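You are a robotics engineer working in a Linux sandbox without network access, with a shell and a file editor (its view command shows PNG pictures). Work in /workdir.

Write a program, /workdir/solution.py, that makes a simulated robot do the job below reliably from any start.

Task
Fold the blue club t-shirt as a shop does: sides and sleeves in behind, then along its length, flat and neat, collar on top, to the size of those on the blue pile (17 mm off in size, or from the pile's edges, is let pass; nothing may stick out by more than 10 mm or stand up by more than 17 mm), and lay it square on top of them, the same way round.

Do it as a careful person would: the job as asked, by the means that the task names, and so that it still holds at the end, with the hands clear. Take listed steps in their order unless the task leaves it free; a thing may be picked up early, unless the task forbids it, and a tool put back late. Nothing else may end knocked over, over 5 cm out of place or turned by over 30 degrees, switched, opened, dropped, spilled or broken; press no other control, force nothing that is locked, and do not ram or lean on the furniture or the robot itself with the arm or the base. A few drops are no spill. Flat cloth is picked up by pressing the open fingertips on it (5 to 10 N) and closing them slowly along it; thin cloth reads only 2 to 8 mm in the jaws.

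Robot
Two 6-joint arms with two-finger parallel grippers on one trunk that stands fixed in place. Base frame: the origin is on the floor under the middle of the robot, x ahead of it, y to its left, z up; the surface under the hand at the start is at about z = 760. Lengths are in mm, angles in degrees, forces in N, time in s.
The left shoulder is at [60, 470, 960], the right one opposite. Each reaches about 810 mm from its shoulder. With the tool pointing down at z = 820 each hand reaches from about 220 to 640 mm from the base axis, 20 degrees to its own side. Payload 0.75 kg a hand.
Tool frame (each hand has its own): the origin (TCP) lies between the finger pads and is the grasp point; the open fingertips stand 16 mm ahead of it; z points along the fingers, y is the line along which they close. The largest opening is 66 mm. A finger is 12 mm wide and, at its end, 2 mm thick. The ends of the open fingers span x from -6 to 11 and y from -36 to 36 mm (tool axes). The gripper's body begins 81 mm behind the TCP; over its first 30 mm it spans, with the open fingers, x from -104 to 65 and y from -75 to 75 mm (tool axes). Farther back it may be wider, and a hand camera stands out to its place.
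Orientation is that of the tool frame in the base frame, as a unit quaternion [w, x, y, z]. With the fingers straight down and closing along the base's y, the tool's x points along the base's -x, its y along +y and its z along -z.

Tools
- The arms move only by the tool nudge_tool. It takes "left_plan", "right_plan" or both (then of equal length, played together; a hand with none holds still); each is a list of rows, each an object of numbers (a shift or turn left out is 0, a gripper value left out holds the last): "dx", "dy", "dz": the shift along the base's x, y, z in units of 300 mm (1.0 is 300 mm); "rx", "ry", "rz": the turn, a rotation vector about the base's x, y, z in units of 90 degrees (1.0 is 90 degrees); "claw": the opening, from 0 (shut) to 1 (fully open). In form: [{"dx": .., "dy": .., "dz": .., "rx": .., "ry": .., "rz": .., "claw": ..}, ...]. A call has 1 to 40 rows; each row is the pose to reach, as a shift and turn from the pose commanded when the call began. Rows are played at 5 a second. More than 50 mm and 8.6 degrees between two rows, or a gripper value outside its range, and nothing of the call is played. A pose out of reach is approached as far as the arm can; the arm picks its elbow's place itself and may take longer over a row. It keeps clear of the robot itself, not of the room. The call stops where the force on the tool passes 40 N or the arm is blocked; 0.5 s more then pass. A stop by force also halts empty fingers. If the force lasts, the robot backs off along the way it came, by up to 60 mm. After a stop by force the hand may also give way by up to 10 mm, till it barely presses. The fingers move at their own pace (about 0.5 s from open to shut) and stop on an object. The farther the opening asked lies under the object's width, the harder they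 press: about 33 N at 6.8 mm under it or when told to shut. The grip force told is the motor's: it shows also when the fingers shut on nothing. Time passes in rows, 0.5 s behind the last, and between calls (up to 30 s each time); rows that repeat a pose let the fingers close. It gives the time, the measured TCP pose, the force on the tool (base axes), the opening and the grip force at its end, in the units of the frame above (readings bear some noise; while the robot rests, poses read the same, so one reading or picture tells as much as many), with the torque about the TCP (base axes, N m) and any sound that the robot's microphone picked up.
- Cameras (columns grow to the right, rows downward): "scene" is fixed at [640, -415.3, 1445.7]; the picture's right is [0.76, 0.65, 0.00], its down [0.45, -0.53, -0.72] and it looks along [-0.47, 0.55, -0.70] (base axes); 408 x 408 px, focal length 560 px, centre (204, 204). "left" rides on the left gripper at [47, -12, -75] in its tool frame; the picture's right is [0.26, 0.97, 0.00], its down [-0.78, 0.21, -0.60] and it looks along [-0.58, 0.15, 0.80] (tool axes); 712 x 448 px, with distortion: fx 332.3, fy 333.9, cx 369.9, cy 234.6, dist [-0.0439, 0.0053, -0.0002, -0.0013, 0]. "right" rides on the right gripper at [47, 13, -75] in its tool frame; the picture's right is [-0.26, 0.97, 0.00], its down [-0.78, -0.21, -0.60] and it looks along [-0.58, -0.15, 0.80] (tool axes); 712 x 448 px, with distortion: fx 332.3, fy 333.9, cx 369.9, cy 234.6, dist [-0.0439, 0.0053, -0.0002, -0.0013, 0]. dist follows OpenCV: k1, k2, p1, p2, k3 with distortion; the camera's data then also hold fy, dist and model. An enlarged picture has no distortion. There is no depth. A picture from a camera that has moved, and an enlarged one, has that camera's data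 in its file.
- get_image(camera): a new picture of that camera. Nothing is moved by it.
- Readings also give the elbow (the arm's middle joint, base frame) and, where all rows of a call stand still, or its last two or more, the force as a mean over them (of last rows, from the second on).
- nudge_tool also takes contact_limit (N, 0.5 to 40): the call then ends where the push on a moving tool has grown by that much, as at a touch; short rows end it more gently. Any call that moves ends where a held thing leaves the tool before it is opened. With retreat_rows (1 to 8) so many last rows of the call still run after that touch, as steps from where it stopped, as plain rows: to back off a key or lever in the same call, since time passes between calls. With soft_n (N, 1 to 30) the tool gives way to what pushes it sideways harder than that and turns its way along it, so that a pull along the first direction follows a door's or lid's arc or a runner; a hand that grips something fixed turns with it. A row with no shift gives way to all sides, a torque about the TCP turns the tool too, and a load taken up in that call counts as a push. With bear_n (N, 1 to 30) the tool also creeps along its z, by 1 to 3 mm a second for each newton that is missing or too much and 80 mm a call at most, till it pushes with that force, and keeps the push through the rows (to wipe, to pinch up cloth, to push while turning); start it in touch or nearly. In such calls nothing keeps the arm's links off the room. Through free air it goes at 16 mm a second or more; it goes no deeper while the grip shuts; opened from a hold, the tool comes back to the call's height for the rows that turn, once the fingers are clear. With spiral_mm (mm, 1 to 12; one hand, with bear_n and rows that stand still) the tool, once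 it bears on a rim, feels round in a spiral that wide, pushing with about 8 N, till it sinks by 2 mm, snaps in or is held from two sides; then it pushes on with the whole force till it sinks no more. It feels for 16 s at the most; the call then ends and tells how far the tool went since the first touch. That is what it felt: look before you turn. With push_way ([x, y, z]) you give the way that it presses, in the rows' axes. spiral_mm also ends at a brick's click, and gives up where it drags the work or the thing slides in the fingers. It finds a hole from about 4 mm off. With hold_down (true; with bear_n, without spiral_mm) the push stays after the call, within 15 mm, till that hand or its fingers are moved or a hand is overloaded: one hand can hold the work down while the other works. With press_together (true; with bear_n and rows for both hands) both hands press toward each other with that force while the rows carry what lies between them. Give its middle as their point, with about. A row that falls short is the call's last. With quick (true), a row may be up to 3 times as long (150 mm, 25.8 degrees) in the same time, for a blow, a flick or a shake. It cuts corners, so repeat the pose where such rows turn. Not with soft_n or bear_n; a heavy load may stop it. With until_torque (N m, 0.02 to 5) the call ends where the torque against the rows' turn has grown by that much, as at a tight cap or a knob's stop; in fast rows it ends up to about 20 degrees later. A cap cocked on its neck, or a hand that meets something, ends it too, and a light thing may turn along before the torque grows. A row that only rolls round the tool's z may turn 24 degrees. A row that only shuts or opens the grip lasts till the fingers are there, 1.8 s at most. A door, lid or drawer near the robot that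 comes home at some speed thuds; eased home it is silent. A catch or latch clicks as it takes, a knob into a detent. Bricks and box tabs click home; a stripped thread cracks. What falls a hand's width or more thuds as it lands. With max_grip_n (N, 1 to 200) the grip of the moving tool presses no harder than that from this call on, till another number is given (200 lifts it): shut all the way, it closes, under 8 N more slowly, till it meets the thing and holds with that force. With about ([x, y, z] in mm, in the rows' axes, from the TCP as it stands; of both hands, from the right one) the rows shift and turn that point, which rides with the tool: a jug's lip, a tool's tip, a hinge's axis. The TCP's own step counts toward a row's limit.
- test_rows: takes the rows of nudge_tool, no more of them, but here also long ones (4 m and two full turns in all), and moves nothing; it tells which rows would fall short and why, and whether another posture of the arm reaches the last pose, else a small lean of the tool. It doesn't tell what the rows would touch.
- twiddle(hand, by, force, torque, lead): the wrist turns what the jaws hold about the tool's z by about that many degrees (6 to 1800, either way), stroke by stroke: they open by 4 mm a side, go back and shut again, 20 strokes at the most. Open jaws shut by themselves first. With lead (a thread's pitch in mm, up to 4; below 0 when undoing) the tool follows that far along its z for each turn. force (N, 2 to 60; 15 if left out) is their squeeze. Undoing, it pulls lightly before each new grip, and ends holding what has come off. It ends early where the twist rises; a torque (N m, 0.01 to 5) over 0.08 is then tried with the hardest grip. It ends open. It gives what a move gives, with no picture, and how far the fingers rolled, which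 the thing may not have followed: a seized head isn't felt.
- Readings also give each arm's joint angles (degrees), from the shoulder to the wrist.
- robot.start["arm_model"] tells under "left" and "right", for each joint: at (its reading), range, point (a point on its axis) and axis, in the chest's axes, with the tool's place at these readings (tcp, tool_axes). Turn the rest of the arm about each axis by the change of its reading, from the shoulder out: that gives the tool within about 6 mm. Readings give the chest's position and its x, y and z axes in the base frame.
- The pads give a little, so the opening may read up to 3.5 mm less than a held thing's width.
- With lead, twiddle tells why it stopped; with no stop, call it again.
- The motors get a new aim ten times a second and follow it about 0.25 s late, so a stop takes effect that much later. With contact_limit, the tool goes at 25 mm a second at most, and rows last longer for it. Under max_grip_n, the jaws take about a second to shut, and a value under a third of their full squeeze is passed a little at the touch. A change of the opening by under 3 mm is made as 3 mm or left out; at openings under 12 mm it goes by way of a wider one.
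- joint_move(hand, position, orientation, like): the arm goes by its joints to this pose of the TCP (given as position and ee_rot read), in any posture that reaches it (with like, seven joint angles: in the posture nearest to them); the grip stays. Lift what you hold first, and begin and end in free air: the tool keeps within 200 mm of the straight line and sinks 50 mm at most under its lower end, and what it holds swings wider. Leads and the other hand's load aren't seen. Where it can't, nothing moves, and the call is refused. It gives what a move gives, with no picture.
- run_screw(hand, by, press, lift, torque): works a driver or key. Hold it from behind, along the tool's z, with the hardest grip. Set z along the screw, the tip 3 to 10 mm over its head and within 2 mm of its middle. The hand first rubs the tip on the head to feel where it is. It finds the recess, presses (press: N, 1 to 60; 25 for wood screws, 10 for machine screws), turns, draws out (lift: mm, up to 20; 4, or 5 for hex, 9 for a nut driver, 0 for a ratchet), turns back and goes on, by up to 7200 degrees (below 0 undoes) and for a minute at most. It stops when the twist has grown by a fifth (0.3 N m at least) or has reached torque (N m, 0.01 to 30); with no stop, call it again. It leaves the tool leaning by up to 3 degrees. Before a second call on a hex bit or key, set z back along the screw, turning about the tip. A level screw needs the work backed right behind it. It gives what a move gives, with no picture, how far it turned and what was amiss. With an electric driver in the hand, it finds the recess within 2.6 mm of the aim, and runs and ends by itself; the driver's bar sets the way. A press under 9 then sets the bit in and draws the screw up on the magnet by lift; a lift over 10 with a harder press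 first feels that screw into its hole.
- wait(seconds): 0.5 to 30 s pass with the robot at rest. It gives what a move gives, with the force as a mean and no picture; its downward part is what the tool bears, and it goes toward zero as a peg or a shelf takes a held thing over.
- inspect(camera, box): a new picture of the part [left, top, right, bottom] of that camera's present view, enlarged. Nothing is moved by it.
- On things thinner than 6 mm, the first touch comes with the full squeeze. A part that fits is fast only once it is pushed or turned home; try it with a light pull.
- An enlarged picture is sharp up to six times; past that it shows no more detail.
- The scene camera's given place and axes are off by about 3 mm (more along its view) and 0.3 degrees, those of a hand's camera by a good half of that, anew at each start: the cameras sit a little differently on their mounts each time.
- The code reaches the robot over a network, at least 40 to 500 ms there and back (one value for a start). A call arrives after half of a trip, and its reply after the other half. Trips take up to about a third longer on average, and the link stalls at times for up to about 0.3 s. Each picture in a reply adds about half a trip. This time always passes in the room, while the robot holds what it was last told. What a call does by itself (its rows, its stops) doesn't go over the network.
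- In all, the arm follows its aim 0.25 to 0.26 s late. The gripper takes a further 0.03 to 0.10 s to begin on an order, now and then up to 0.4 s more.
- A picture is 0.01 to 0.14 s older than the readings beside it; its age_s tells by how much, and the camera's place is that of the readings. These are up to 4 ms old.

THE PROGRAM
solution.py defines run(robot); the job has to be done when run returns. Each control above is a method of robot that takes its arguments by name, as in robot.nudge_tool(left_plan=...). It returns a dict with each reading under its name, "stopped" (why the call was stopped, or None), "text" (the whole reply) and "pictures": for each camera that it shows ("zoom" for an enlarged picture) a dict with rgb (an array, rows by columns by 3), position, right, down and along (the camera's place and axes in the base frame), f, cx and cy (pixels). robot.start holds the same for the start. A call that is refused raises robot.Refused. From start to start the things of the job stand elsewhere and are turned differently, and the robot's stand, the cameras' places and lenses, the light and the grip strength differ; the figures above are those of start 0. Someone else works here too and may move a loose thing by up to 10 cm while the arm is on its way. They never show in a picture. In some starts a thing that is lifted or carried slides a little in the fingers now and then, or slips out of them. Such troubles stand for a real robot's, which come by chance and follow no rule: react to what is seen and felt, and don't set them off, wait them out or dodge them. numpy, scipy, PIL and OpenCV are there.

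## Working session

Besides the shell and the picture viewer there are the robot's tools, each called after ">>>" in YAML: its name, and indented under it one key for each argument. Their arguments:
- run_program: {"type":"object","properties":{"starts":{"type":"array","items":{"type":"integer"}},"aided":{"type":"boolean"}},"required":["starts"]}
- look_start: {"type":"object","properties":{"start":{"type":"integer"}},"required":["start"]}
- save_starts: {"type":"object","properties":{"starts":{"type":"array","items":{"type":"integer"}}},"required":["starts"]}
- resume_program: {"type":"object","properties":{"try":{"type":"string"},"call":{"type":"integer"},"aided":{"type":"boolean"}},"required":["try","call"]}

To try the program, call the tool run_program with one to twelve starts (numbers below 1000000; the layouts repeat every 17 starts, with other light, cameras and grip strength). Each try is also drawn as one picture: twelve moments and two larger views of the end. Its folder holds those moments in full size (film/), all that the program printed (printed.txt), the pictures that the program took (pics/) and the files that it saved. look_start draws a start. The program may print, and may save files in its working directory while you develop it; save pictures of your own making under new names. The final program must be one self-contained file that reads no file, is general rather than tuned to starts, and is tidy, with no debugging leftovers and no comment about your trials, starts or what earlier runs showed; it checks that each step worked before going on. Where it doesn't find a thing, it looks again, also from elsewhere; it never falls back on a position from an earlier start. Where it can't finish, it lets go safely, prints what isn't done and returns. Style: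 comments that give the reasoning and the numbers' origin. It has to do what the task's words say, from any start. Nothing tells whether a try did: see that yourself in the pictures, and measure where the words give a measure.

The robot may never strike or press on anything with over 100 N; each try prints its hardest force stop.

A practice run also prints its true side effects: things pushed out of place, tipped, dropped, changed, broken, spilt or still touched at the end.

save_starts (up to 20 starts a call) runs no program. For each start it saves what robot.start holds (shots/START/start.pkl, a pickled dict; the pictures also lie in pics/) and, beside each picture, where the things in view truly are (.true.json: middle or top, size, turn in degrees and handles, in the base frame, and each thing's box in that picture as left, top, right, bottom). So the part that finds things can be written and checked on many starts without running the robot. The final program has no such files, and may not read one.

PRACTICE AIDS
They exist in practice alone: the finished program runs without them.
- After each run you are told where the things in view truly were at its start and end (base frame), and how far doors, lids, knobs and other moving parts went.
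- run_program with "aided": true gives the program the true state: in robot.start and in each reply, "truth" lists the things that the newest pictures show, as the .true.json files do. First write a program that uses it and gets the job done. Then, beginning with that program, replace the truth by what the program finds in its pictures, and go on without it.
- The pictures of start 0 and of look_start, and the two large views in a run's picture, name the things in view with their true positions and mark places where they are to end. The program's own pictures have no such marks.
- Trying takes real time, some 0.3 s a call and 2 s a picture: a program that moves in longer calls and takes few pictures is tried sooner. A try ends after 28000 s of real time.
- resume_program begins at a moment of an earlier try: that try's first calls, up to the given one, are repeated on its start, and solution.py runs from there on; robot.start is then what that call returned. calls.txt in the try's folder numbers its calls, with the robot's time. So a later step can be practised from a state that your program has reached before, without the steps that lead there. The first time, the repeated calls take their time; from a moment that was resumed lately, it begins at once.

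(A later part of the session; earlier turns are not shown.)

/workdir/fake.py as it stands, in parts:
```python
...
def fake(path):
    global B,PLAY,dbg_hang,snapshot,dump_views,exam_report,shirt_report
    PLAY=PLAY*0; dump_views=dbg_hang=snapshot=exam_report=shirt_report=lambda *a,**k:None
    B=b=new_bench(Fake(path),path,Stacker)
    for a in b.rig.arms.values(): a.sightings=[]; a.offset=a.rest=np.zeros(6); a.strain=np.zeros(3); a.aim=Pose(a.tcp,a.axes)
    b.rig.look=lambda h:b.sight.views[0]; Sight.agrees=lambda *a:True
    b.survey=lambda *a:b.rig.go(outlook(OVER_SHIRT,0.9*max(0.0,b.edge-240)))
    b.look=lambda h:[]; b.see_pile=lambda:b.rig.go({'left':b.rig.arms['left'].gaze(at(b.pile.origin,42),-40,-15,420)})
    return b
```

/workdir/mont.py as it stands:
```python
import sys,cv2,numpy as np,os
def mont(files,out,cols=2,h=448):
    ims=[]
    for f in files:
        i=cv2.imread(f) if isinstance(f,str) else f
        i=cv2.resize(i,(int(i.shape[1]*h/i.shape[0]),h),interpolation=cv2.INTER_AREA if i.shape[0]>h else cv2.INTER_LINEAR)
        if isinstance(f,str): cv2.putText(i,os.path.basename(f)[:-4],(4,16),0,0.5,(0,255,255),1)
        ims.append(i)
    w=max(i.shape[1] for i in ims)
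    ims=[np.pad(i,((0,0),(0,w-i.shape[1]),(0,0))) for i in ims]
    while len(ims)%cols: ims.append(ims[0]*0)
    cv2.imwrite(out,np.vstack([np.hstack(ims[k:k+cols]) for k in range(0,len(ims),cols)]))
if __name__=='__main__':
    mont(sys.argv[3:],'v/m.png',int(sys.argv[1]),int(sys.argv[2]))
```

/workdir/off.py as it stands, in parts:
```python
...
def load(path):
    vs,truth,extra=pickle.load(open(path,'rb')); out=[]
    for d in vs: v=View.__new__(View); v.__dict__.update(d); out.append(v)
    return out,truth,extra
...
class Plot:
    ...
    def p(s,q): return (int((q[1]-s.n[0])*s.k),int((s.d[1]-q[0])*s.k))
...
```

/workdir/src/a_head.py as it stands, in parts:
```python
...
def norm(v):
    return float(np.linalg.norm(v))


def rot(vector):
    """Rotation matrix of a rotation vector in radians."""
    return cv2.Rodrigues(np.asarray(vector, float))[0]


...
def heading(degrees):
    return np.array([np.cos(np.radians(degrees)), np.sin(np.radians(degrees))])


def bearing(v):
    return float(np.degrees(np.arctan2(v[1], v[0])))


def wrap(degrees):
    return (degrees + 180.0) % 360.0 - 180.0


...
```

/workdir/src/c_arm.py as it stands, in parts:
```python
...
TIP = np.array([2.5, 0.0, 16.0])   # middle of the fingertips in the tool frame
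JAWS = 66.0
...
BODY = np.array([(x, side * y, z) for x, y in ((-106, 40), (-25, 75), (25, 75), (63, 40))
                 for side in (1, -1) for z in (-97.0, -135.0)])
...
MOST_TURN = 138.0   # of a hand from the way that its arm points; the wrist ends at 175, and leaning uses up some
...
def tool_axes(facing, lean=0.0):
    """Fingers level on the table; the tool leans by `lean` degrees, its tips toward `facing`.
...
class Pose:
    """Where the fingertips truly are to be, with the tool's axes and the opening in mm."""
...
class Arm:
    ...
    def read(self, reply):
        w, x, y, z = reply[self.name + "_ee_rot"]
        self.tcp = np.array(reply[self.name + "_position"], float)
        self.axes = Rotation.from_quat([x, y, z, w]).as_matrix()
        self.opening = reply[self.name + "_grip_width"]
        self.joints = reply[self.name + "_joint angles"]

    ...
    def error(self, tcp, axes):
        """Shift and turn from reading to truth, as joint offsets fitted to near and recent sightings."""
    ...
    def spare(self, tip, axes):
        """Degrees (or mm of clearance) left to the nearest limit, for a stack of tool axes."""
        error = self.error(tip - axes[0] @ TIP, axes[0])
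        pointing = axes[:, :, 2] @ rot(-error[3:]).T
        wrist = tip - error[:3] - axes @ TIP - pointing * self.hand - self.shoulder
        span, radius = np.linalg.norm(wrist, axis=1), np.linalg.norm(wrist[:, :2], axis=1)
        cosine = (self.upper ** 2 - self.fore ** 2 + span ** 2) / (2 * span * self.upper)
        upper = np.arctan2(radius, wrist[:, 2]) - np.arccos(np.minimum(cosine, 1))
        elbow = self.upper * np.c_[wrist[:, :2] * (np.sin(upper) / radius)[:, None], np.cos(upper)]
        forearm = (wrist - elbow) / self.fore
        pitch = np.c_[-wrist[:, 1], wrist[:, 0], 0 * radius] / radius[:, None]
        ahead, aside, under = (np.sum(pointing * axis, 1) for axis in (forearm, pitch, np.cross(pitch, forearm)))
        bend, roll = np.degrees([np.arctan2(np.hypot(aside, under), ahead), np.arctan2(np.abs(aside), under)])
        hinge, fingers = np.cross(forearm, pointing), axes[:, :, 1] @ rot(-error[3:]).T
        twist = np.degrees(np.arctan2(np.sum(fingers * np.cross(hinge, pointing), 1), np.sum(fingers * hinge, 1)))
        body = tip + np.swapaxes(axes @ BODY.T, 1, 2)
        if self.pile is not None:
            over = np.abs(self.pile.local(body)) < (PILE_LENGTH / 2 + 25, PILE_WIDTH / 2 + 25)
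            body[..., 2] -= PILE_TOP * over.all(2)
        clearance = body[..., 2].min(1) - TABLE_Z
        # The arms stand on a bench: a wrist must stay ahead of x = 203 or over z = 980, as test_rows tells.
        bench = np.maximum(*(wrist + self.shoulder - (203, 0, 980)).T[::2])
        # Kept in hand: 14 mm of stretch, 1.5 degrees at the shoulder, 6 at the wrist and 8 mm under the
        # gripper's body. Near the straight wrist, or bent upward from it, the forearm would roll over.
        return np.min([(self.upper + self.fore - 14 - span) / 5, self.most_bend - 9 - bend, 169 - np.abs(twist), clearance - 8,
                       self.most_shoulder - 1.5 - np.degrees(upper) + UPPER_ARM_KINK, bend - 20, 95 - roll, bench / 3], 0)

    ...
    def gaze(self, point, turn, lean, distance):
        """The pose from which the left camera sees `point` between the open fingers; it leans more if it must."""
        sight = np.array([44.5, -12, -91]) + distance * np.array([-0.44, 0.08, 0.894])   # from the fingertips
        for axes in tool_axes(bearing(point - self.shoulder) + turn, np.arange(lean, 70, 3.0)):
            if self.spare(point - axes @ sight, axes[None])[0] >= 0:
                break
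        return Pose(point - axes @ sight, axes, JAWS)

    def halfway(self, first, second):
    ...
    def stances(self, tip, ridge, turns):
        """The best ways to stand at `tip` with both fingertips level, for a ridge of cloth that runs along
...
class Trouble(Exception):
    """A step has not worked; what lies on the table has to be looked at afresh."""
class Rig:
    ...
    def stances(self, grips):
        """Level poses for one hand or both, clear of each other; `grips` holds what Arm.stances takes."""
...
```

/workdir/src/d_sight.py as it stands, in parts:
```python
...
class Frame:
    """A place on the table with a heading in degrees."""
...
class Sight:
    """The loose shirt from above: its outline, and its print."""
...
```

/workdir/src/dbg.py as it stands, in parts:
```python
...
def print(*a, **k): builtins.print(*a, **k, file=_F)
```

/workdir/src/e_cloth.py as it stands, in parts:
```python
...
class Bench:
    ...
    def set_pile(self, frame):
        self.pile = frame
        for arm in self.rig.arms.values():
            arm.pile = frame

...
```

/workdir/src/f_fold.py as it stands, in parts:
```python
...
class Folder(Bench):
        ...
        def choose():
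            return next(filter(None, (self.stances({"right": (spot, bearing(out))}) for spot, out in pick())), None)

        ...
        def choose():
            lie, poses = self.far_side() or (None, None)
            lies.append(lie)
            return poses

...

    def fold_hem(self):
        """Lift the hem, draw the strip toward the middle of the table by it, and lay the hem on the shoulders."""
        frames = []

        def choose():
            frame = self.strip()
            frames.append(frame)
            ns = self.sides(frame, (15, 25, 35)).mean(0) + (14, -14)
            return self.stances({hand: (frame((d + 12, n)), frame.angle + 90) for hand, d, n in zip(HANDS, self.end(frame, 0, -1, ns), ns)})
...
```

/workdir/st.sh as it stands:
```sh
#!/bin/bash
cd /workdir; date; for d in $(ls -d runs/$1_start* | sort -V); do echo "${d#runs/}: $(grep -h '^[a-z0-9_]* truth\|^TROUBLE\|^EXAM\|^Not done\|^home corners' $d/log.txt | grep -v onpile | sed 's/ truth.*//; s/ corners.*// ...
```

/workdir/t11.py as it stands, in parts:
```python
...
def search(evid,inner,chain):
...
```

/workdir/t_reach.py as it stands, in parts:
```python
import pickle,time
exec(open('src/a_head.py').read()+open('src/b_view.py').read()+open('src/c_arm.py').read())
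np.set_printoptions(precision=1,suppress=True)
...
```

```bash
cd /workdir && cat t36.py; cat off.py; cat t35.py; ./st.sh 048 | grep -v '^$'
```

```text
import re,glob,ast,numpy as np
names=['H','H','S','S','N']
for f in sorted(glob.glob('runs/04[28]_start*/log.txt'))+sorted(glob.glob('runs/03[12]_start*/log.txt')):
    ev=[]
    for l in open(f):
        m=re.match(r'(\S+) truth (\[.*\]) top',l)
        if m: ev.append((m.group(1),np.array(ast.literal_eval(m.group(2)))))
    out=[]
    for n,P in ev:
        kind=n.split('_')[-1]
        if kind in('line','first'):
            r=np.argmin(P[:4,1]); o=np.argsort(-P[:4,1]); 
            out.append('%s<%s%s|%s%s>'%(kind[0],names[o[0]],(names[o[1]].lower()+'%d'%np.linalg.norm(P[o[0],:2]-P[o[1],:2])) if P[o[0],1]-P[o[1],1]<45 else '',names[r],'' if P[r,1]<-470 else '?'))
        elif kind in ('open','diag'):
            o=np.argsort(-P[:4,1]); L=''.join(names[i] for i in o if np.linalg.norm(P[i,:2]-P[o[0],:2])<60); R=''.join(names[i] for i in o if np.linalg.norm(P[i,:2]-P[o[-1],:2])<60)
            out.append('OPEN(%s-%s)'%(L,R))
        else: out.append(kind)
    print(f[5:-8],' '.join(out))
# offline helpers
import pickle,sys,glob,time,os
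exec(''.join(open(f).read() for f in sorted(glob.glob('src/[a-z]_*.py'))))
from mont import mont
np.set_printoptions(precision=1,suppress=True,linewidth=170)
def load(path):
    vs,truth,extra=pickle.load(open(path,'rb')); out=[]
    for d in vs: v=View.__new__(View); v.__dict__.update(d); out.append(v)
    return out,truth,extra
def firsts():
    d={}
    for f in sorted(glob.glob('runs/02[01]_start*/first.views')): d[int(f.split('start')[1].split('/')[0])]=f
    return dict(sorted(d.items()))
def show(im,box=(200,800,-600,650),marks=(),lines=(),label=''):
    im=np.ascontiguousarray(im[...,::-1]) if im.ndim==3 else cv2.cvtColor(np.uint8(im*255 if im.dtype!=np.uint8 else im),cv2.COLOR_GRAY2BGR)
    cols=[(0,255,0),(0,255,255),(255,0,255),(255,255,0),(255,255,255)]
    for k,l in enumerate(lines): cv2.polylines(im,[np.int32(np.round(to_cells(np.array(l))))],True,cols[(k+1)%5],1)
    for k,p in enumerate(marks): cv2.circle(im,tuple(np.int32(np.round(to_cells(p)))),3,cols[k%5],-1)
    (c0,r0),(c1,r1)=np.int32(to_cells(np.array([[box[0],box[2]],[box[1],box[3]]])))
    im=np.ascontiguousarray(im[r0:r1,c0:c1][::-1,::-1]); cv2.putText(im,label,(4,14),0,0.5,(0,255,255),1); return im
class Plot:
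    """points are (d, n): d up, n to the right"""
    def __init__(s,d=(-30,450),n=(-270,270),k=2):
        s.d,s.n,s.k=d,n,k; s.im=np.full((int((d[1]-d[0])*k),int((n[1]-n[0])*k),3),255,np.uint8); s.c=0
        for v in range(-600,601,20):
            cv2.line(s.im,s.p((v,n[0])),s.p((v,n[1])),(225,225,225) if v%100 else (160,160,160)); cv2.line(s.im,s.p((d[0],v)),s.p((d[1],v)),(225,225,225) if v%100 else (160,160,160))
            if v%100==0: cv2.putText(s.im,str(v),s.p((v,n[0])),0,0.4,(0,0,0)); cv2.putText(s.im,str(v),s.p((d[0]+2,v)),0,0.4,(0,0,0))
    def p(s,q): return (int((q[1]-s.n[0])*s.k),int((s.d[1]-q[0])*s.k))
    def line(s,P,col=None,w=1):
        if col is None: s.c+=1; col=[(255,0,0),(0,160,0),(0,0,255),(200,0,200),(0,160,200),(200,160,0),(90,90,90)][s.c%7]
        cv2.polylines(s.im,[np.int32([s.p(q) for q in P])],True,col,w,cv2.LINE_AA)
    def dots(s,P,col=(120,120,120)):
        for q in P: cv2.circle(s.im,s.p(q),1,col,-1)
def rim(mask): return from_cells(max(cv2.findContours(mask.astype(np.uint8),cv2.RETR_EXTERNAL,cv2.CHAIN_APPROX_NONE)[0],key=len)[:,0])
def corners(T):
    t=[t for t in T if t['name'].startswith('blue')][0]; return np.array(t['own_corners']+[t['neck']])[:,:2]
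exec(open('fake.py').read())
b=fake('runs/042_start1/ready.pkl'); b.home=np.array([443,362,29.5])
b.stack()
class S0: pass
Stacked=lambda *a:None
b.examine(); b.nudge(90,30,108,95); b.nudge(270,-30,108,95); b.nudge(180,0,126,116)
print('---- home'); b.bring_home(); b.park()
print('---- off'); b.set_pile(Frame((427,165),-2)); b.sight.area=0; b.take_off()
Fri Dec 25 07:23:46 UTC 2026
048_start17: 59_line 95_line 133_open 185_turn 217_strip 257_packet 304_ready 371_exam ('the shirt stands up by 19 mm') 389_trouble 419_exam ('the shirt stands up by 19 mm') 437_trouble 471_off 521_line 551_line 593_open ('the shirt has not come to lie flat') Not done: the shirt does not lie folded on the pile as asked (the shirt has not come to li home 
048_start19: 49_line 80_line 112_open 152_line 182_line 216_open 262_turn 290_strip 322_packet 387_ready 444_exam ('the shirt stands up by 21 mm') 460_trouble 483_exam ('the shirt stands up by 21 mm') 499_trouble 554_off 601_line 626_line 658_open ('the shirt has not come to lie flat') Not done: the shirt does not lie folded on the pile as asked (the shirt has not come to li home 
048_start20: 49_line 81_line 113_open 146_open 246_turn 285_turn 332_turn 367_line 396_line 427_open 465_line 494_line 530_open 571_turn ('the shirt has not come to lie flat') Not done: the shirt does not lie folded on the pile as asked (the shirt has not come to li home 
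048_start21: 55_line 84_line 121_open 158_line 186_line 223_open 296_turn 345_turn 385_turn 436_turn 463_strip 496_packet 535_ready 588_exam ('the shirt stands up by 27 mm') 604_trouble 628_exam ('the shirt stands up by 27 mm') Not done: the shirt does not lie folded on the pile as asked (the shirt stands up by 27 mm home 
048_start22: 53_line 87_line 126_open 163_open 240_turn 286_turn 333_turn 360_strip 444_packet 517_ready 576_exam ('the shirt stands up by 21 mm') 594_trouble 620_exam ('the shirt stands up by 21 mm') Not done: the shirt does not lie folded on the pile as asked (the shirt stands up by 21 mm home 
048_start23: 53_line 86_line 123_open 177_turn 208_strip 242_packet 284_ready 342_exam home 
048_start24: 53_line 86_line 127_open 164_line 194_line 229_open 265_line 297_line 331_open 377_turn 414_line ('the cloth has slipped from the right hand') 455_trouble 486_line 518_line 555_open 593_line 621_line 652_open ('the shirt has not come to lie flat') Not done: the shirt does not lie folded on the pile as asked (the shirt has not come to li home 
048_start26: 48_line 74_line 105_open 139_line 170_line 201_open 243_turn 307_line 337_line 367_open 405_line 435_open 476_turn 520_turn 544_strip 574_packet 614_ready 670_exam ('the shirt stands up by 27 mm') 686_trouble 709_exam ('the shirt stands up by 27 mm') Not done: the shirt does not lie folded on the pile as asked (the shirt stands up by 27 mm home 
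048_start29: 51_line 83_line 123_open 177_turn 205_strip ('the fingers got no hold of the cloth') 298_trouble ('the fingers got no hold of the cloth') 387_trouble 418_line 446_line 472_open 505_line 537_line 570_open ('the shirt has not come to lie flat') Not done: the shirt does not lie folded on the pile as asked (the shirt has not come to li home 
048_start30: 50_line 77_line 108_open 143_open 184_turn 217_line 246_line 278_open 318_line 352_open 399_turn 424_strip 455_packet 519_ready 580_exam ("the shirt's print does not lie as the pile's does") 596_trouble 625_exam ("the shirt's print does not lie as the pile's does") Not done: the shirt does not lie folded on the pile as asked (the shirt's print does not l Not done: the pile is not back in its place (the pile is not in view). 
048_start32: 56_line 93_line 128_open 164_line 196_line 229_open 269_turn 317_turn 347_strip 382_packet 465_ready ("the folded shirt is not of the pile's size") 485_trouble ("the folded shirt is not of the pile's size") 506_trouble 536_line 567_line 603_open ('the shirt has not come to lie flat') Not done: the shirt does not lie folded on the pile as asked (the shirt has not come to li home 
048_start33: 56_line 88_line 123_open 159_open 204_turn 250_turn 330_turn 372_turn 419_turn 464_turn ('the shirt has not come to lie flat') 484_trouble 516_line 553_open 595_turn ('the shirt has not come to lie flat') Not done: the shirt does not lie folded on the pile as asked (the shirt has not come to li home 
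```

```bash
cd /workdir && python3 - <<'E'
import re
def sub(path, old, new):
    s=open(path).read(); assert s.count(old)==1,(path,old[:60],s.count(old)); open(path,'w').write(s.replace(old,new))
P='src/c_arm.py'
sub(P,'''        pointing = axes[:, :, 2] @ rot(-error[3:]).T
        wrist = tip - error[:3] - axes @ TIP - pointing * self.hand - self.shoulder
''','''        told_tcp, told_axes = tip - error[:3] - axes @ TIP, rot(-error[3:]) @ axes   # the robot's limits go by its readings
        pointing = told_axes[:, :, 2]
        wrist = told_tcp - pointing * self.hand - self.shoulder
''')
sub(P,'''hinge, fingers = np.cross(forearm, pointing), axes[:, :, 1] @ rot(-error[3:]).T''','''hinge, fingers = np.cross(forearm, pointing), told_axes[:, :, 1]''')
sub(P,'''        # The arms stand on a bench: a wrist must stay ahead of x = 203 or over z = 980, as test_rows tells.
        bench = np.maximum(*(wrist + self.shoulder - (203, 0, 980)).T[::2])
''','''        # The arms stand on a bench: the back of the gripper must stay ahead of x = 192 or over z = 872, as test_rows tells.
        back = told_tcp[:, None] + np.swapaxes(told_axes @ (BODY[1::2] + TIP).T, 1, 2)
        bench = np.maximum(back[..., 0] - 192, back[..., 2] - 872).min(1)
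''')
sub(P,'''        """The pose from which the left camera sees `point` between the open fingers; it leans more if it must."""
        sight = np.array([44.5, -12, -91]) + distance * np.array([-0.44, 0.08, 0.894])   # from the fingertips
        for axes in tool_axes(bearing(point - self.shoulder) + turn, np.arange(lean, 70, 3.0)):
            if self.spare(point - axes @ sight, axes[None])[0] >= 0:
                break
        return Pose(point - axes @ sight, axes, JAWS)
''','''        """A pose from which the left camera sees `point` between the open fingers, with about this turn, lean and distance."""
        changes = np.mgrid[-45:46:15, -16:41:4, -120:1:30].reshape(3, -1).T
        for turned, leaned, far in changes[np.argsort(np.linalg.norm(changes * (0.4, 1, 0.15), axis=1))] + (turn, lean, distance):
            axes = tool_axes(bearing(point - self.shoulder) + turned, leaned)
            tip = point - axes @ (np.array([44.5, -12, -91]) + far * np.array([-0.44, 0.08, 0.894]))
            if abs(turned) <= MOST_TURN and self.spare(tip, axes[None])[0] >= 0:
                return Pose(tip, axes, JAWS)
        raise Trouble("the left camera can't be brought over that place")
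''')
E
cat > t39.py <<'E'
exec(open('off.py').read())
res=pickle.load(open('runs/049_start1/body.pkl','rb'))
for facing,y,h,lean,P,text in res:
    if y!=20: continue
    m=re.search(r"row (\d+): ([^;]*); short by ([\d.]+)",text)
    xf=P[int(m.group(1))-1][0][0] if m else 0
    xm=0
    for tip,ax in P:
        back=tip+BODY[1::2]@ax.T
        if np.maximum(back[:,0]-192,back[:,2]-872).min()<0: xm=tip[0]; break
    print((facing,h,lean,int(xf),int(xm)),'BAD' if xf>max(xm,225) else '',end=' ')
E
python3 t39.py; cat t_body2.py | head -30
```

```text
(-178, 0, 0, 202, 0)  (-178, 0, 12, 214, 322)  (-178, 0, 24, 322, 340)  (-178, 0, 36, 346, 358)  (-178, 25, 0, 190, 0)  (-178, 25, 12, 202, 0)  (-178, 25, 24, 220, 340)  (-178, 25, 36, 346, 358)  (-178, 56, 0, 0, 0)  (-178, 56, 12, 184, 0)  (-178, 56, 24, 190, 0)  (-178, 56, 36, 202, 358)  (-178, 120, 0, 0, 0)  (-178, 120, 12, 0, 0)  (-178, 120, 24, 0, 0)  (-178, 120, 36, 0, 0)  (-135, 0, 0, 220, 0)  (-135, 0, 20, 268, 334)  (-135, 0, 36, 328, 352)  (-135, 25, 0, 208, 0)  (-135, 25, 20, 238, 0) BAD (-135, 25, 36, 310, 352)  (-135, 56, 0, 196, 0)  (-135, 56, 20, 202, 0)  (-135, 56, 36, 232, 352)  (-135, 120, 0, 0, 0)  (-135, 120, 20, 0, 0)  (-135, 120, 36, 0, 0)  (-90, 0, 0, 214, 0)  (-90, 0, 20, 274, 304)  (-90, 0, 35, 298, 328)  (-90, 0, 45, 304, 340)  (-90, 25, 0, 208, 0)  (-90, 25, 20, 232, 0) BAD (-90, 25, 35, 292, 328)  (-90, 25, 45, 304, 340)  (-90, 56, 0, 196, 0)  (-90, 56, 20, 202, 0)  (-90, 56, 35, 226, 0) BAD (-90, 56, 45, 292, 340)  (-90, 120, 0, 0, 0)  (-90, 120, 20, 0, 0)  (-90, 120, 35, 0, 0)  (-90, 120, 45, 0, 0)  (0, 0, 0, 196, 0)  (0, 0, 24, 268, 304)  (0, 0, 36, 280, 322)  (0, 0, 48, 286, 334)  (0, 25, 0, 184, 0)  (0, 25, 24, 220, 0)  (0, 25, 36, 280, 322)  (0, 25, 48, 286, 334)  (0, 56, 0, 0, 0)  (0, 56, 24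, 190, 0)  (0, 56, 36, 196, 0)  (0, 56, 48, 208, 334)  (0, 120, 0, 0, 0)  (0, 120, 24, 0, 0)  (0, 120, 36, 0, 0)  (0, 120, 48, 0, 0)  def run(robot):
    rig=new_rig(robot); R=robot
    arm=rig.arms['left']
    def rows_of(poses):
        s=arm.aim; out=[]
        for p in poses:
            tcp=p.tip-p.axes@TIP
            v=np.r_[(tcp-s.tip)/300,rotvec(p.axes@s.axes.T)/(np.pi/2)]
            out.append(dict(zip(("dx","dy","dz","rx","ry","rz"),map(float,v))))
        return out
    rig.go({'right':outlook(OVER_SHIRT)['right']}); rig.go({'right':Pose(at((400,-600),400),tool_axes(0),66)})
    res=[]
    for facing,leans in ((-178,(0,12,24,36)),(-135,(0,20,36)),(-90,(0,20,35,45)),(0,(0,24,36,48))):
        rig.go({'left':Pose(at((400,0),200),tool_axes(facing),30)})
        for y in (-30,20,200):
          for h in (0,25,56,120):
            for lean in leans:
                ax=tipped(tool_axes(facing),0,lean)
                P=[Pose(at((x,y),h),ax) for x in np.arange(400,180,-6.0)]
                sp=[arm.spare(p.tip,ax[None])[0] for p in P]
                ok=[i for i in range(len(P)) if sp[i]>-1]
                if len(ok)<2: continue
                P=P[ok[0]:]
                try: r=R.test_rows(left_plan=rows_of(P))
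                except R.Refused as e: print('refused',e); continue
                print(facing,y,h,lean,'x0',P[0].tip[0],'lastok',400-6*ok[-1],r['text'][:300].replace('\n',' '))
                res.append((facing,y,h,lean,[(p.tip,p.axes) for p in P],r['text']))
    pickle.dump(res,open('body.pkl','wb'))
```

```bash
cd /workdir && sed -i 's/ahead of x = 192 or over z = 872/ahead of x = 185 or over z = 868/; s/back\[..., 0\] - 192, back\[..., 2\] - 872/back[..., 0] - 185, back[..., 2] - 868/' src/c_arm.py && cat > t40.py <<'E'
exec(open('fake.py').read())
def desc(P): return None if P is None else {h[0]:(p.tip[:2].round().tolist(),round(p.facing()),round(np.degrees(np.arccos(min(1,-p.axes[2,2])))*np.sign(p.axes[:2,2]@heading(p.facing())))) for h,p in P.items()}
class Stop(Exception): pass
import builtins
for kind,fn in (('strip','fold_hem'),('ready','stack')):
  for f in sorted(glob.glob('runs/04[278]_start*/*%s.pkl'%kind)):
    try: b=fake(f)
    except Exception as e: print(f,'load',repr(e)); continue
    d=pickle.load(open(f,'rb'))
    for h,a in d['arms'].items(): b.rig.arms[h].sightings=a['sightings']
    def take(choose,*a,**k):
        P=choose(); builtins.print(f[5:],round(b.edge),desc(P)); raise Stop
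    b.take=take; b.fetch_pile=lambda:None; b.survey=lambda *a:None; b.sight=Sight(b.sight.views,b.pile,8.0)
    print=lambda *a,**k:None
    try: getattr(b,fn)()
    except Stop: pass
    except Trouble as e: builtins.print(f[5:],e)
    print=builtins.print
E
python3 t40.py
```

```text
042_start0/strip.pkl 292 {'l': ([335.0, -11.0], 4, 44), 'r': ([465.0, -3.0], 9, 12)}
042_start1/strip.pkl 240 {'l': ([311.0, -7.0], 180, -16), 'r': ([452.0, 9.0], 45, 12)}
042_start10/strip.pkl 294 {'l': ([336.0, 3.0], 1, 44), 'r': ([488.0, -7.0], 6, 20)}
042_start11/strip.pkl 242 None
042_start13/strip.pkl 340 {'l': ([376.0, -14.0], -171, -32), 'r': ([506.0, -5.0], 9, 20)}
042_start14/strip.pkl 292 {'l': ([327.0, -10.0], 3, 44), 'r': ([464.0, 10.0], 23, 16)}
042_start4/strip.pkl 244 None
042_start6/strip.pkl 243 None
042_start8/strip.pkl 242 None
048_start17/0217_strip.pkl 294 {'l': ([331.0, -5.0], 3, 40), 'r': ([464.0, -9.0], 18, 12)}
048_start19/0290_strip.pkl 244 {'l': ([318.0, -10.0], -2, 32), 'r': ([446.0, -14.0], 3, 4)}
048_start21/0463_strip.pkl 240 None
048_start22/0360_strip.pkl 242 None
048_start23/0208_strip.pkl 246 None
048_start26/0544_strip.pkl 292 {'l': ([337.0, -1.0], 0, 48), 'r': ([468.0, 6.0], 0, 16)}
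048_start29/0205_strip.pkl 291 None
048_start30/0424_strip.pkl 342 {'l': ([381.0, -16.0], -177, -36), 'r': ([508.0, -4.0], 8, 20)}
048_start32/0347_strip.pkl 344 {'l': ([376.0, -4.0], -176, -16), 'r': ([484.0, -7.0], 114, 36)}
042_start0/ready.pkl 292 {'l': ([311.0, -45.0], 3, 24), 'r': ([462.0, -37.0], 3, 4)}
042_start1/ready.pkl 240 {'l': ([309.0, -30.0], 6, 28), 'r': ([464.0, -19.0], 6, 8)}
042_start10/ready.pkl 294 {'l': ([323.0, -26.0], -7, 28), 'r': ([488.0, -30.0], 8, 12)}
042_start11/ready.pkl the folded shirt is not of the pile's size
042_start13/ready.pkl 340 {'l': ([357.0, -15.0], 2, 52), 'r': ([499.0, 9.0], 7, 24)}
042_start14/ready.pkl 292 {'l': ([311.0, -52.0], 9, 24), 'r': ([460.0, -32.0], 9, 4)}
042_start4/ready.pkl 244 {'l': ([302.0, -30.0], 0, 20), 'r': ([462.0, -27.0], 0, 4)}
042_start6/ready.pkl the folded shirt is not of the pile's size
042_start8/ready.pkl 242 {'l': ([321.0, -38.0], 1, 28), 'r': ([474.0, -33.0], 1, 8)}
047_start1/0305_ready.pkl 240 {'l': ([309.0, -33.0], 7, 28), 'r': ([464.0, -19.0], 7, 8)}
048_start17/0304_ready.pkl 294 {'l': ([316.0, -43.0], 0, 28), 'r': ([460.0, -39.0], 0, 4)}
048_start19/0387_ready.pkl 244 {'l': ([301.0, -54.0], 3, 24), 'r': ([439.0, -44.0], 3, -4)}
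048_start21/0535_ready.pkl 240 {'l': ([301.0, -56.0], -4, 16), 'r': ([448.0, -64.0], -4, -8)}
048_start22/0517_ready.pkl 242 {'l': ([300.0, -38.0], -146, -4), 'r': ([420.0, -42.0], -21, -20)}
048_start23/0284_ready.pkl 246 {'l': ([295.0, -56.0], 7, 20), 'r': ([442.0, -43.0], 12, 0)}
048_start26/0614_ready.pkl 292 {'l': ([336.0, -45.0], 2, 24), 'r': ([488.0, -46.0], 2, 4)}
048_start30/0519_ready.pkl 342 {'l': ([370.0, -17.0], 4, 48), 'r': ([515.0, -19.0], 4, 20)}
048_start32/0465_ready.pkl the folded shirt is not of the pile's size
```

```bash
cd /workdir && cat > t41.py <<'E'
exec(open('fake.py').read())
b=fake('runs/048_start17/0217_strip.pkl'); b.set_pile(Frame((520,260),0))
def desc(P): return '   --    ' if P is None else ' '.join('%4d'%(round(np.degrees(np.arccos(min(1,-p.axes[2,2]))))*(1 if abs(wrap(p.facing()))<35 else -1 if abs(wrap(p.facing()))>145 else 0)) for h,p in P.items())
for w in (125,137,150):
  print('w',w,'x:',list(range(385,480,15)))
  for y in (15,0,-15,-30,-45,-60):
    print('%4d'%y,' | '.join(desc(b.stances({'left':(np.array([x-w/2,y]),0),'right':(np.array([x+w/2,y]),0)})) for x in range(385,480,15)))
E
python3 t41.py; grep -h 'DBG strip' runs/04[28]_start*/log.txt | cut -c1-60 | awk 'NR%2==1' | head -30
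```

```text
w 125 x: [385, 400, 415, 430, 445, 460, 475]
  15   40    0 |   44    0 |  -36   16 |  -36    0 |  -36    0 |  -36    0 |  -36    0
   0   40    8 |   48   12 |  -32   16 |  -36   20 |  -36    0 |  -36    0 |  -36    0
 -15   36    4 |   40    8 |  -28   12 |  -32   16 |  -36   20 |  -36   20 |  -36    0
 -30  -12    0 |  -16    4 |  -24    8 |  -28   12 |  -32   16 |  -36   20 |  -36   20
 -45   -8    4 |  -12    0 |  -16    4 |  -24    8 |  -28   12 |  -32   16 |  -36   20
 -60   -4    8 |   -8    4 |  -12    0 |  -16    4 |  -24    8 |  -28   12 |  -32   16
w 137 x: [385, 400, 415, 430, 445, 460, 475]
  15    --     |   44   16 |  -28    0 |  -36   24 |  -36   24 |  -36    0 |  -36    0
   0    --     |   48   16 |  -28   20 |  -32   24 |  -36   24 |  -36   24 |  -36    0
 -15    --     |   40   12 |  -24   16 |  -28   20 |  -32   24 |  -36   24 |  -36   24
 -30   -8    4 |  -16    8 |  -20   12 |  -24   16 |  -28   20 |  -32   24 |  -36   24
 -45   -4    0 |   -8    4 |  -16    8 |  -20   12 |  -24   16 |  -28   20 |  -32   24
 -60   20    4 |   -4    0 |   -8    4 |  -16    8 |  -20   12 |  -24   16 |  -28   20
w 150 x: [385, 400, 415, 430, 445, 460, 475]
  15  -12    0 |   40   16 |   44   20 |  -32   28 |  -36   28 |  -36   28 |  -36    0
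   0  -12    0 |   40   16 |  -24   20 |  -28   24 |  -32   28 |  -36   28 |  -36   28
 -15   -8    8 |   36   12 |  -20   16 |  -24   20 |  -28   24 |  -32   28 |  -36   28
 -30    0    4 |   -8    8 |  -16   12 |  -20   16 |  -24   20 |  -28   24 |  -32   28
 -45   20    0 |    0    4 |   -8    8 |  -16   12 |  -20   16 |  -24   20 |  -28   24
 -60   16    4 |   20    0 |   -8    4 |  -12    8 |  -16   12 |  -20   16 |  -24   20
DBG strip [399.    5.5] 274 widths [156.  167.5 175.5 177.  
DBG strip [410.6   7.8] 271 widths [179.5 187.  193.  190.5 
DBG strip [436.    0.7] 274 widths [158.  164.5 168.  166.5 
DBG strip [394.6   6.6] 273 widths [169.  175.5 178.  173.5 
DBG strip [382.6   1.4] 272 widths [161.5 181.  185.5 185.5 
DBG strip [379.9   6.9] 272 widths [171.  182.5 182.5 181.  
DBG strip [381.7  -8.1] 273 widths [156.  165.  172.  173.5 
DBG strip [363.4  -9.3] 274 widths [124.5 132.  139.5 151.5 
DBG strip [362.9  -8.7] 274 widths [127.5 133.  140.5 152.5 
DBG strip [401.7  11. ] 270 widths [158.5 166.5 176.5 173.5 
DBG strip [383.8   8.4] 274 widths [151.5 163.  174.5 173.5 
DBG strip [384.3  13.6] 274 widths [163.5 168.  178.5 175.5 
DBG strip [386.6  13.9] 274 widths [166.5 171.  180.  176.5 
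DBG strip [431.6   5.4] 274 widths [136.  145.  154.  169.5 
```

```bash
cd /workdir && grep -h 'DBG half\|DBG far\|DBG side hold' runs/048_start*/log.txt | cut -c1-150 | head -70; python3 crop.py '*_strip' 048 0 260 -450 50 1.3 3 17 19 21 22 23 26 29 30 32
```

```text
DBG side hold [ 24.4 342.5] [121.7 185.7] [ 12. 364.]
DBG half 2.7 False [394.7  -2.5] 270 [85.5 79.4] 4
DBG half 2.7 False [394.7  -2.5] 270 [85.5 79.4] 4
DBG far hold [ 15.3 306.8] [140.4 244.2] fold [ 90.5 109.6]
DBG side hold [ 11.2 344.6] [134.5 184.7] [ 12. 364.]
DBG half 2.4 False [390.2  -8.5] 270 [93.5 91.9] 4
DBG half 2.4 False [390.2  -8.5] 270 [93.5 91.9] 4
DBG far hold [ 20.1 296.8] [147.9 238.5] fold [82.5 97.1]
DBG side hold [ 46.7 345. ] [139.8 182.6] [ 12.  350.3]
DBG side hold [ 13.9 342. ] [ 64.3 182.9] [ 12. 364.]
DBG side hold [  6.7 345.1] [151.1 182.3] [ 12. 364.]
DBG half 4.1 False [426.    4.1] 267 [112.2  88.7] 3
DBG side hold [ 19.2 345.7] [122.  182.4] [ 12. 364.]
DBG side hold [ 32.2 343.6] [127.3 183.2] [ 12.  363.5]
DBG side hold [ 19. 344.] [151.9 180.9] [ 12. 364.]
DBG half 3.3 False [407.1  -0.7] 266 [105.8  86. ] 3
DBG side hold [ 19.6 343. ] [137.3 184.1] [ 12. 364.]
DBG side hold [ 23.6 344.3] [158.8 182.5] [ 12. 364.]
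DBG half 3.7 False [391.    5.8] 267 [93.  76.8] 4
DBG half 3.7 False [391.    5.8] 267 [93.  76.8] 4
DBG far hold [ 25.9 285.4] [150.7 232.3] fold [ 83.  112.2]
DBG side hold [ 37.2 343.1] [139.  182.7] [ 12.  357.9]
DBG side hold [ 11.3 345.4] [101.9 182.1] [ 12. 364.]
DBG side hold [  9.3 345.1] [152.6 181.5] [ 12. 364.]
DBG half 3.5 False [386.8 -13.2] 269 [92.8 88.9] 3
DBG half 3.5 False [386.8 -13.2] 269 [92.8 88.9] 3
DBG far hold [  7.7 298.9] [146.9 236.9] fold [ 83.2 100.1]
DBG side hold [ 18.3 344.3] [125.7 182.5] [ 12. 364.]
DBG half 4.0 False [359.3   0.8] 277 [77.9 97.9] 7
DBG half 4.0 False [359.3   0.8] 277 [77.9 97.9] 7
DBG far hold [ 12.2 317.4] [125.2 232.1] fold [98.1 91.1]
DBG side hold [103.7 342.3] [204.4 179.9] [ 12.  290.5]
DBG half 7.1 False [393.7  24.9] 270 [110.4  81.8] 31
DBG side hold [ 45.3 346. ] [153.6 184.4] [ 12.  352.7]
DBG side hold [ 27.3 345.7] [139.9 182.5] [ 12. 364.]
DBG side hold [ 17.3 345.3] [109.1 182.7] [ 12. 364.]
DBG half 3.3 False [402.    7.1] 270 [85.2 88.5] 4
DBG half 3.3 False [402.    7.1] 270 [85.2 88.5] 4
DBG far hold [ 19.6 297.9] [138.6 230.6] fold [ 90.8 100.5]
DBG side hold [  7.6 343.5] [119.8 183.5] [ 12. 364.]
DBG half 4.1 False [383.5   3.3] 275 [87.1 89.9] 4
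DBG half 4.1 False [383.5   3.3] 275 [87.1 89.9] 4
DBG far hold [  5.7 310.8] [141.  232.6] fold [88.9 99.1]
DBG side hold [ 96.8 343.9] [203.9 185.3] [ 12. 299.]
DBG side hold [ 11.2 346.1] [124.9 184.9] [ 12. 364.]
DBG half 3.0 False [431.7  -4.2] 272 [77.7 79.9] 6
DBG half 3.0 False [431.7  -4.2] 272 [77.7 79.9] 6
DBG far hold [  9.8 309.4] [139.1 240.9] fold [ 98.3 109.1]
DBG side hold [ 37.3 342.7] [138.2 187.8] [ 12.  357.4]
DBG side hold [ 10.4 345.8] [124.2 182.9] [ 12. 364.]
DBG half 3.9 False [454.2   2. ] 266 [92.5 70.6] 4
DBG half 3.9 False [454.2   2. ] 266 [92.5 70.6] 4
DBG far hold [  6.6 290.6] [150.  230.9] fold [ 83.5 118.4]
DBG side hold [ 58.5 344.7] [165.1 180.2] [ 12.  338.2]
DBG side hold [  8.  344.2] [ 93.  184.7] [ 12. 364.]
DBG side hold [  2.4 343.3] [134.2 185.8] [ 12. 364.]
DBG half 5.6 False [379.3   6.1] 275 [63.6 82.3] 4
DBG side hold [ 59.2 344. ] [158.3 183.7] [ 12.  336.8]
DBG side hold [  0.2 343.6] [120.4 183.6] [ 12. 364.]
DBG half 3.0 False [418.7  -2.7] 267 [107.2  83.8] 9
DBG side hold [ 18.7 345. ] [159.  182.6] [ 12. 364.]
DBG side hold [ 13.4 345.3] [133.6 182.3] [ 12. 364.]
```

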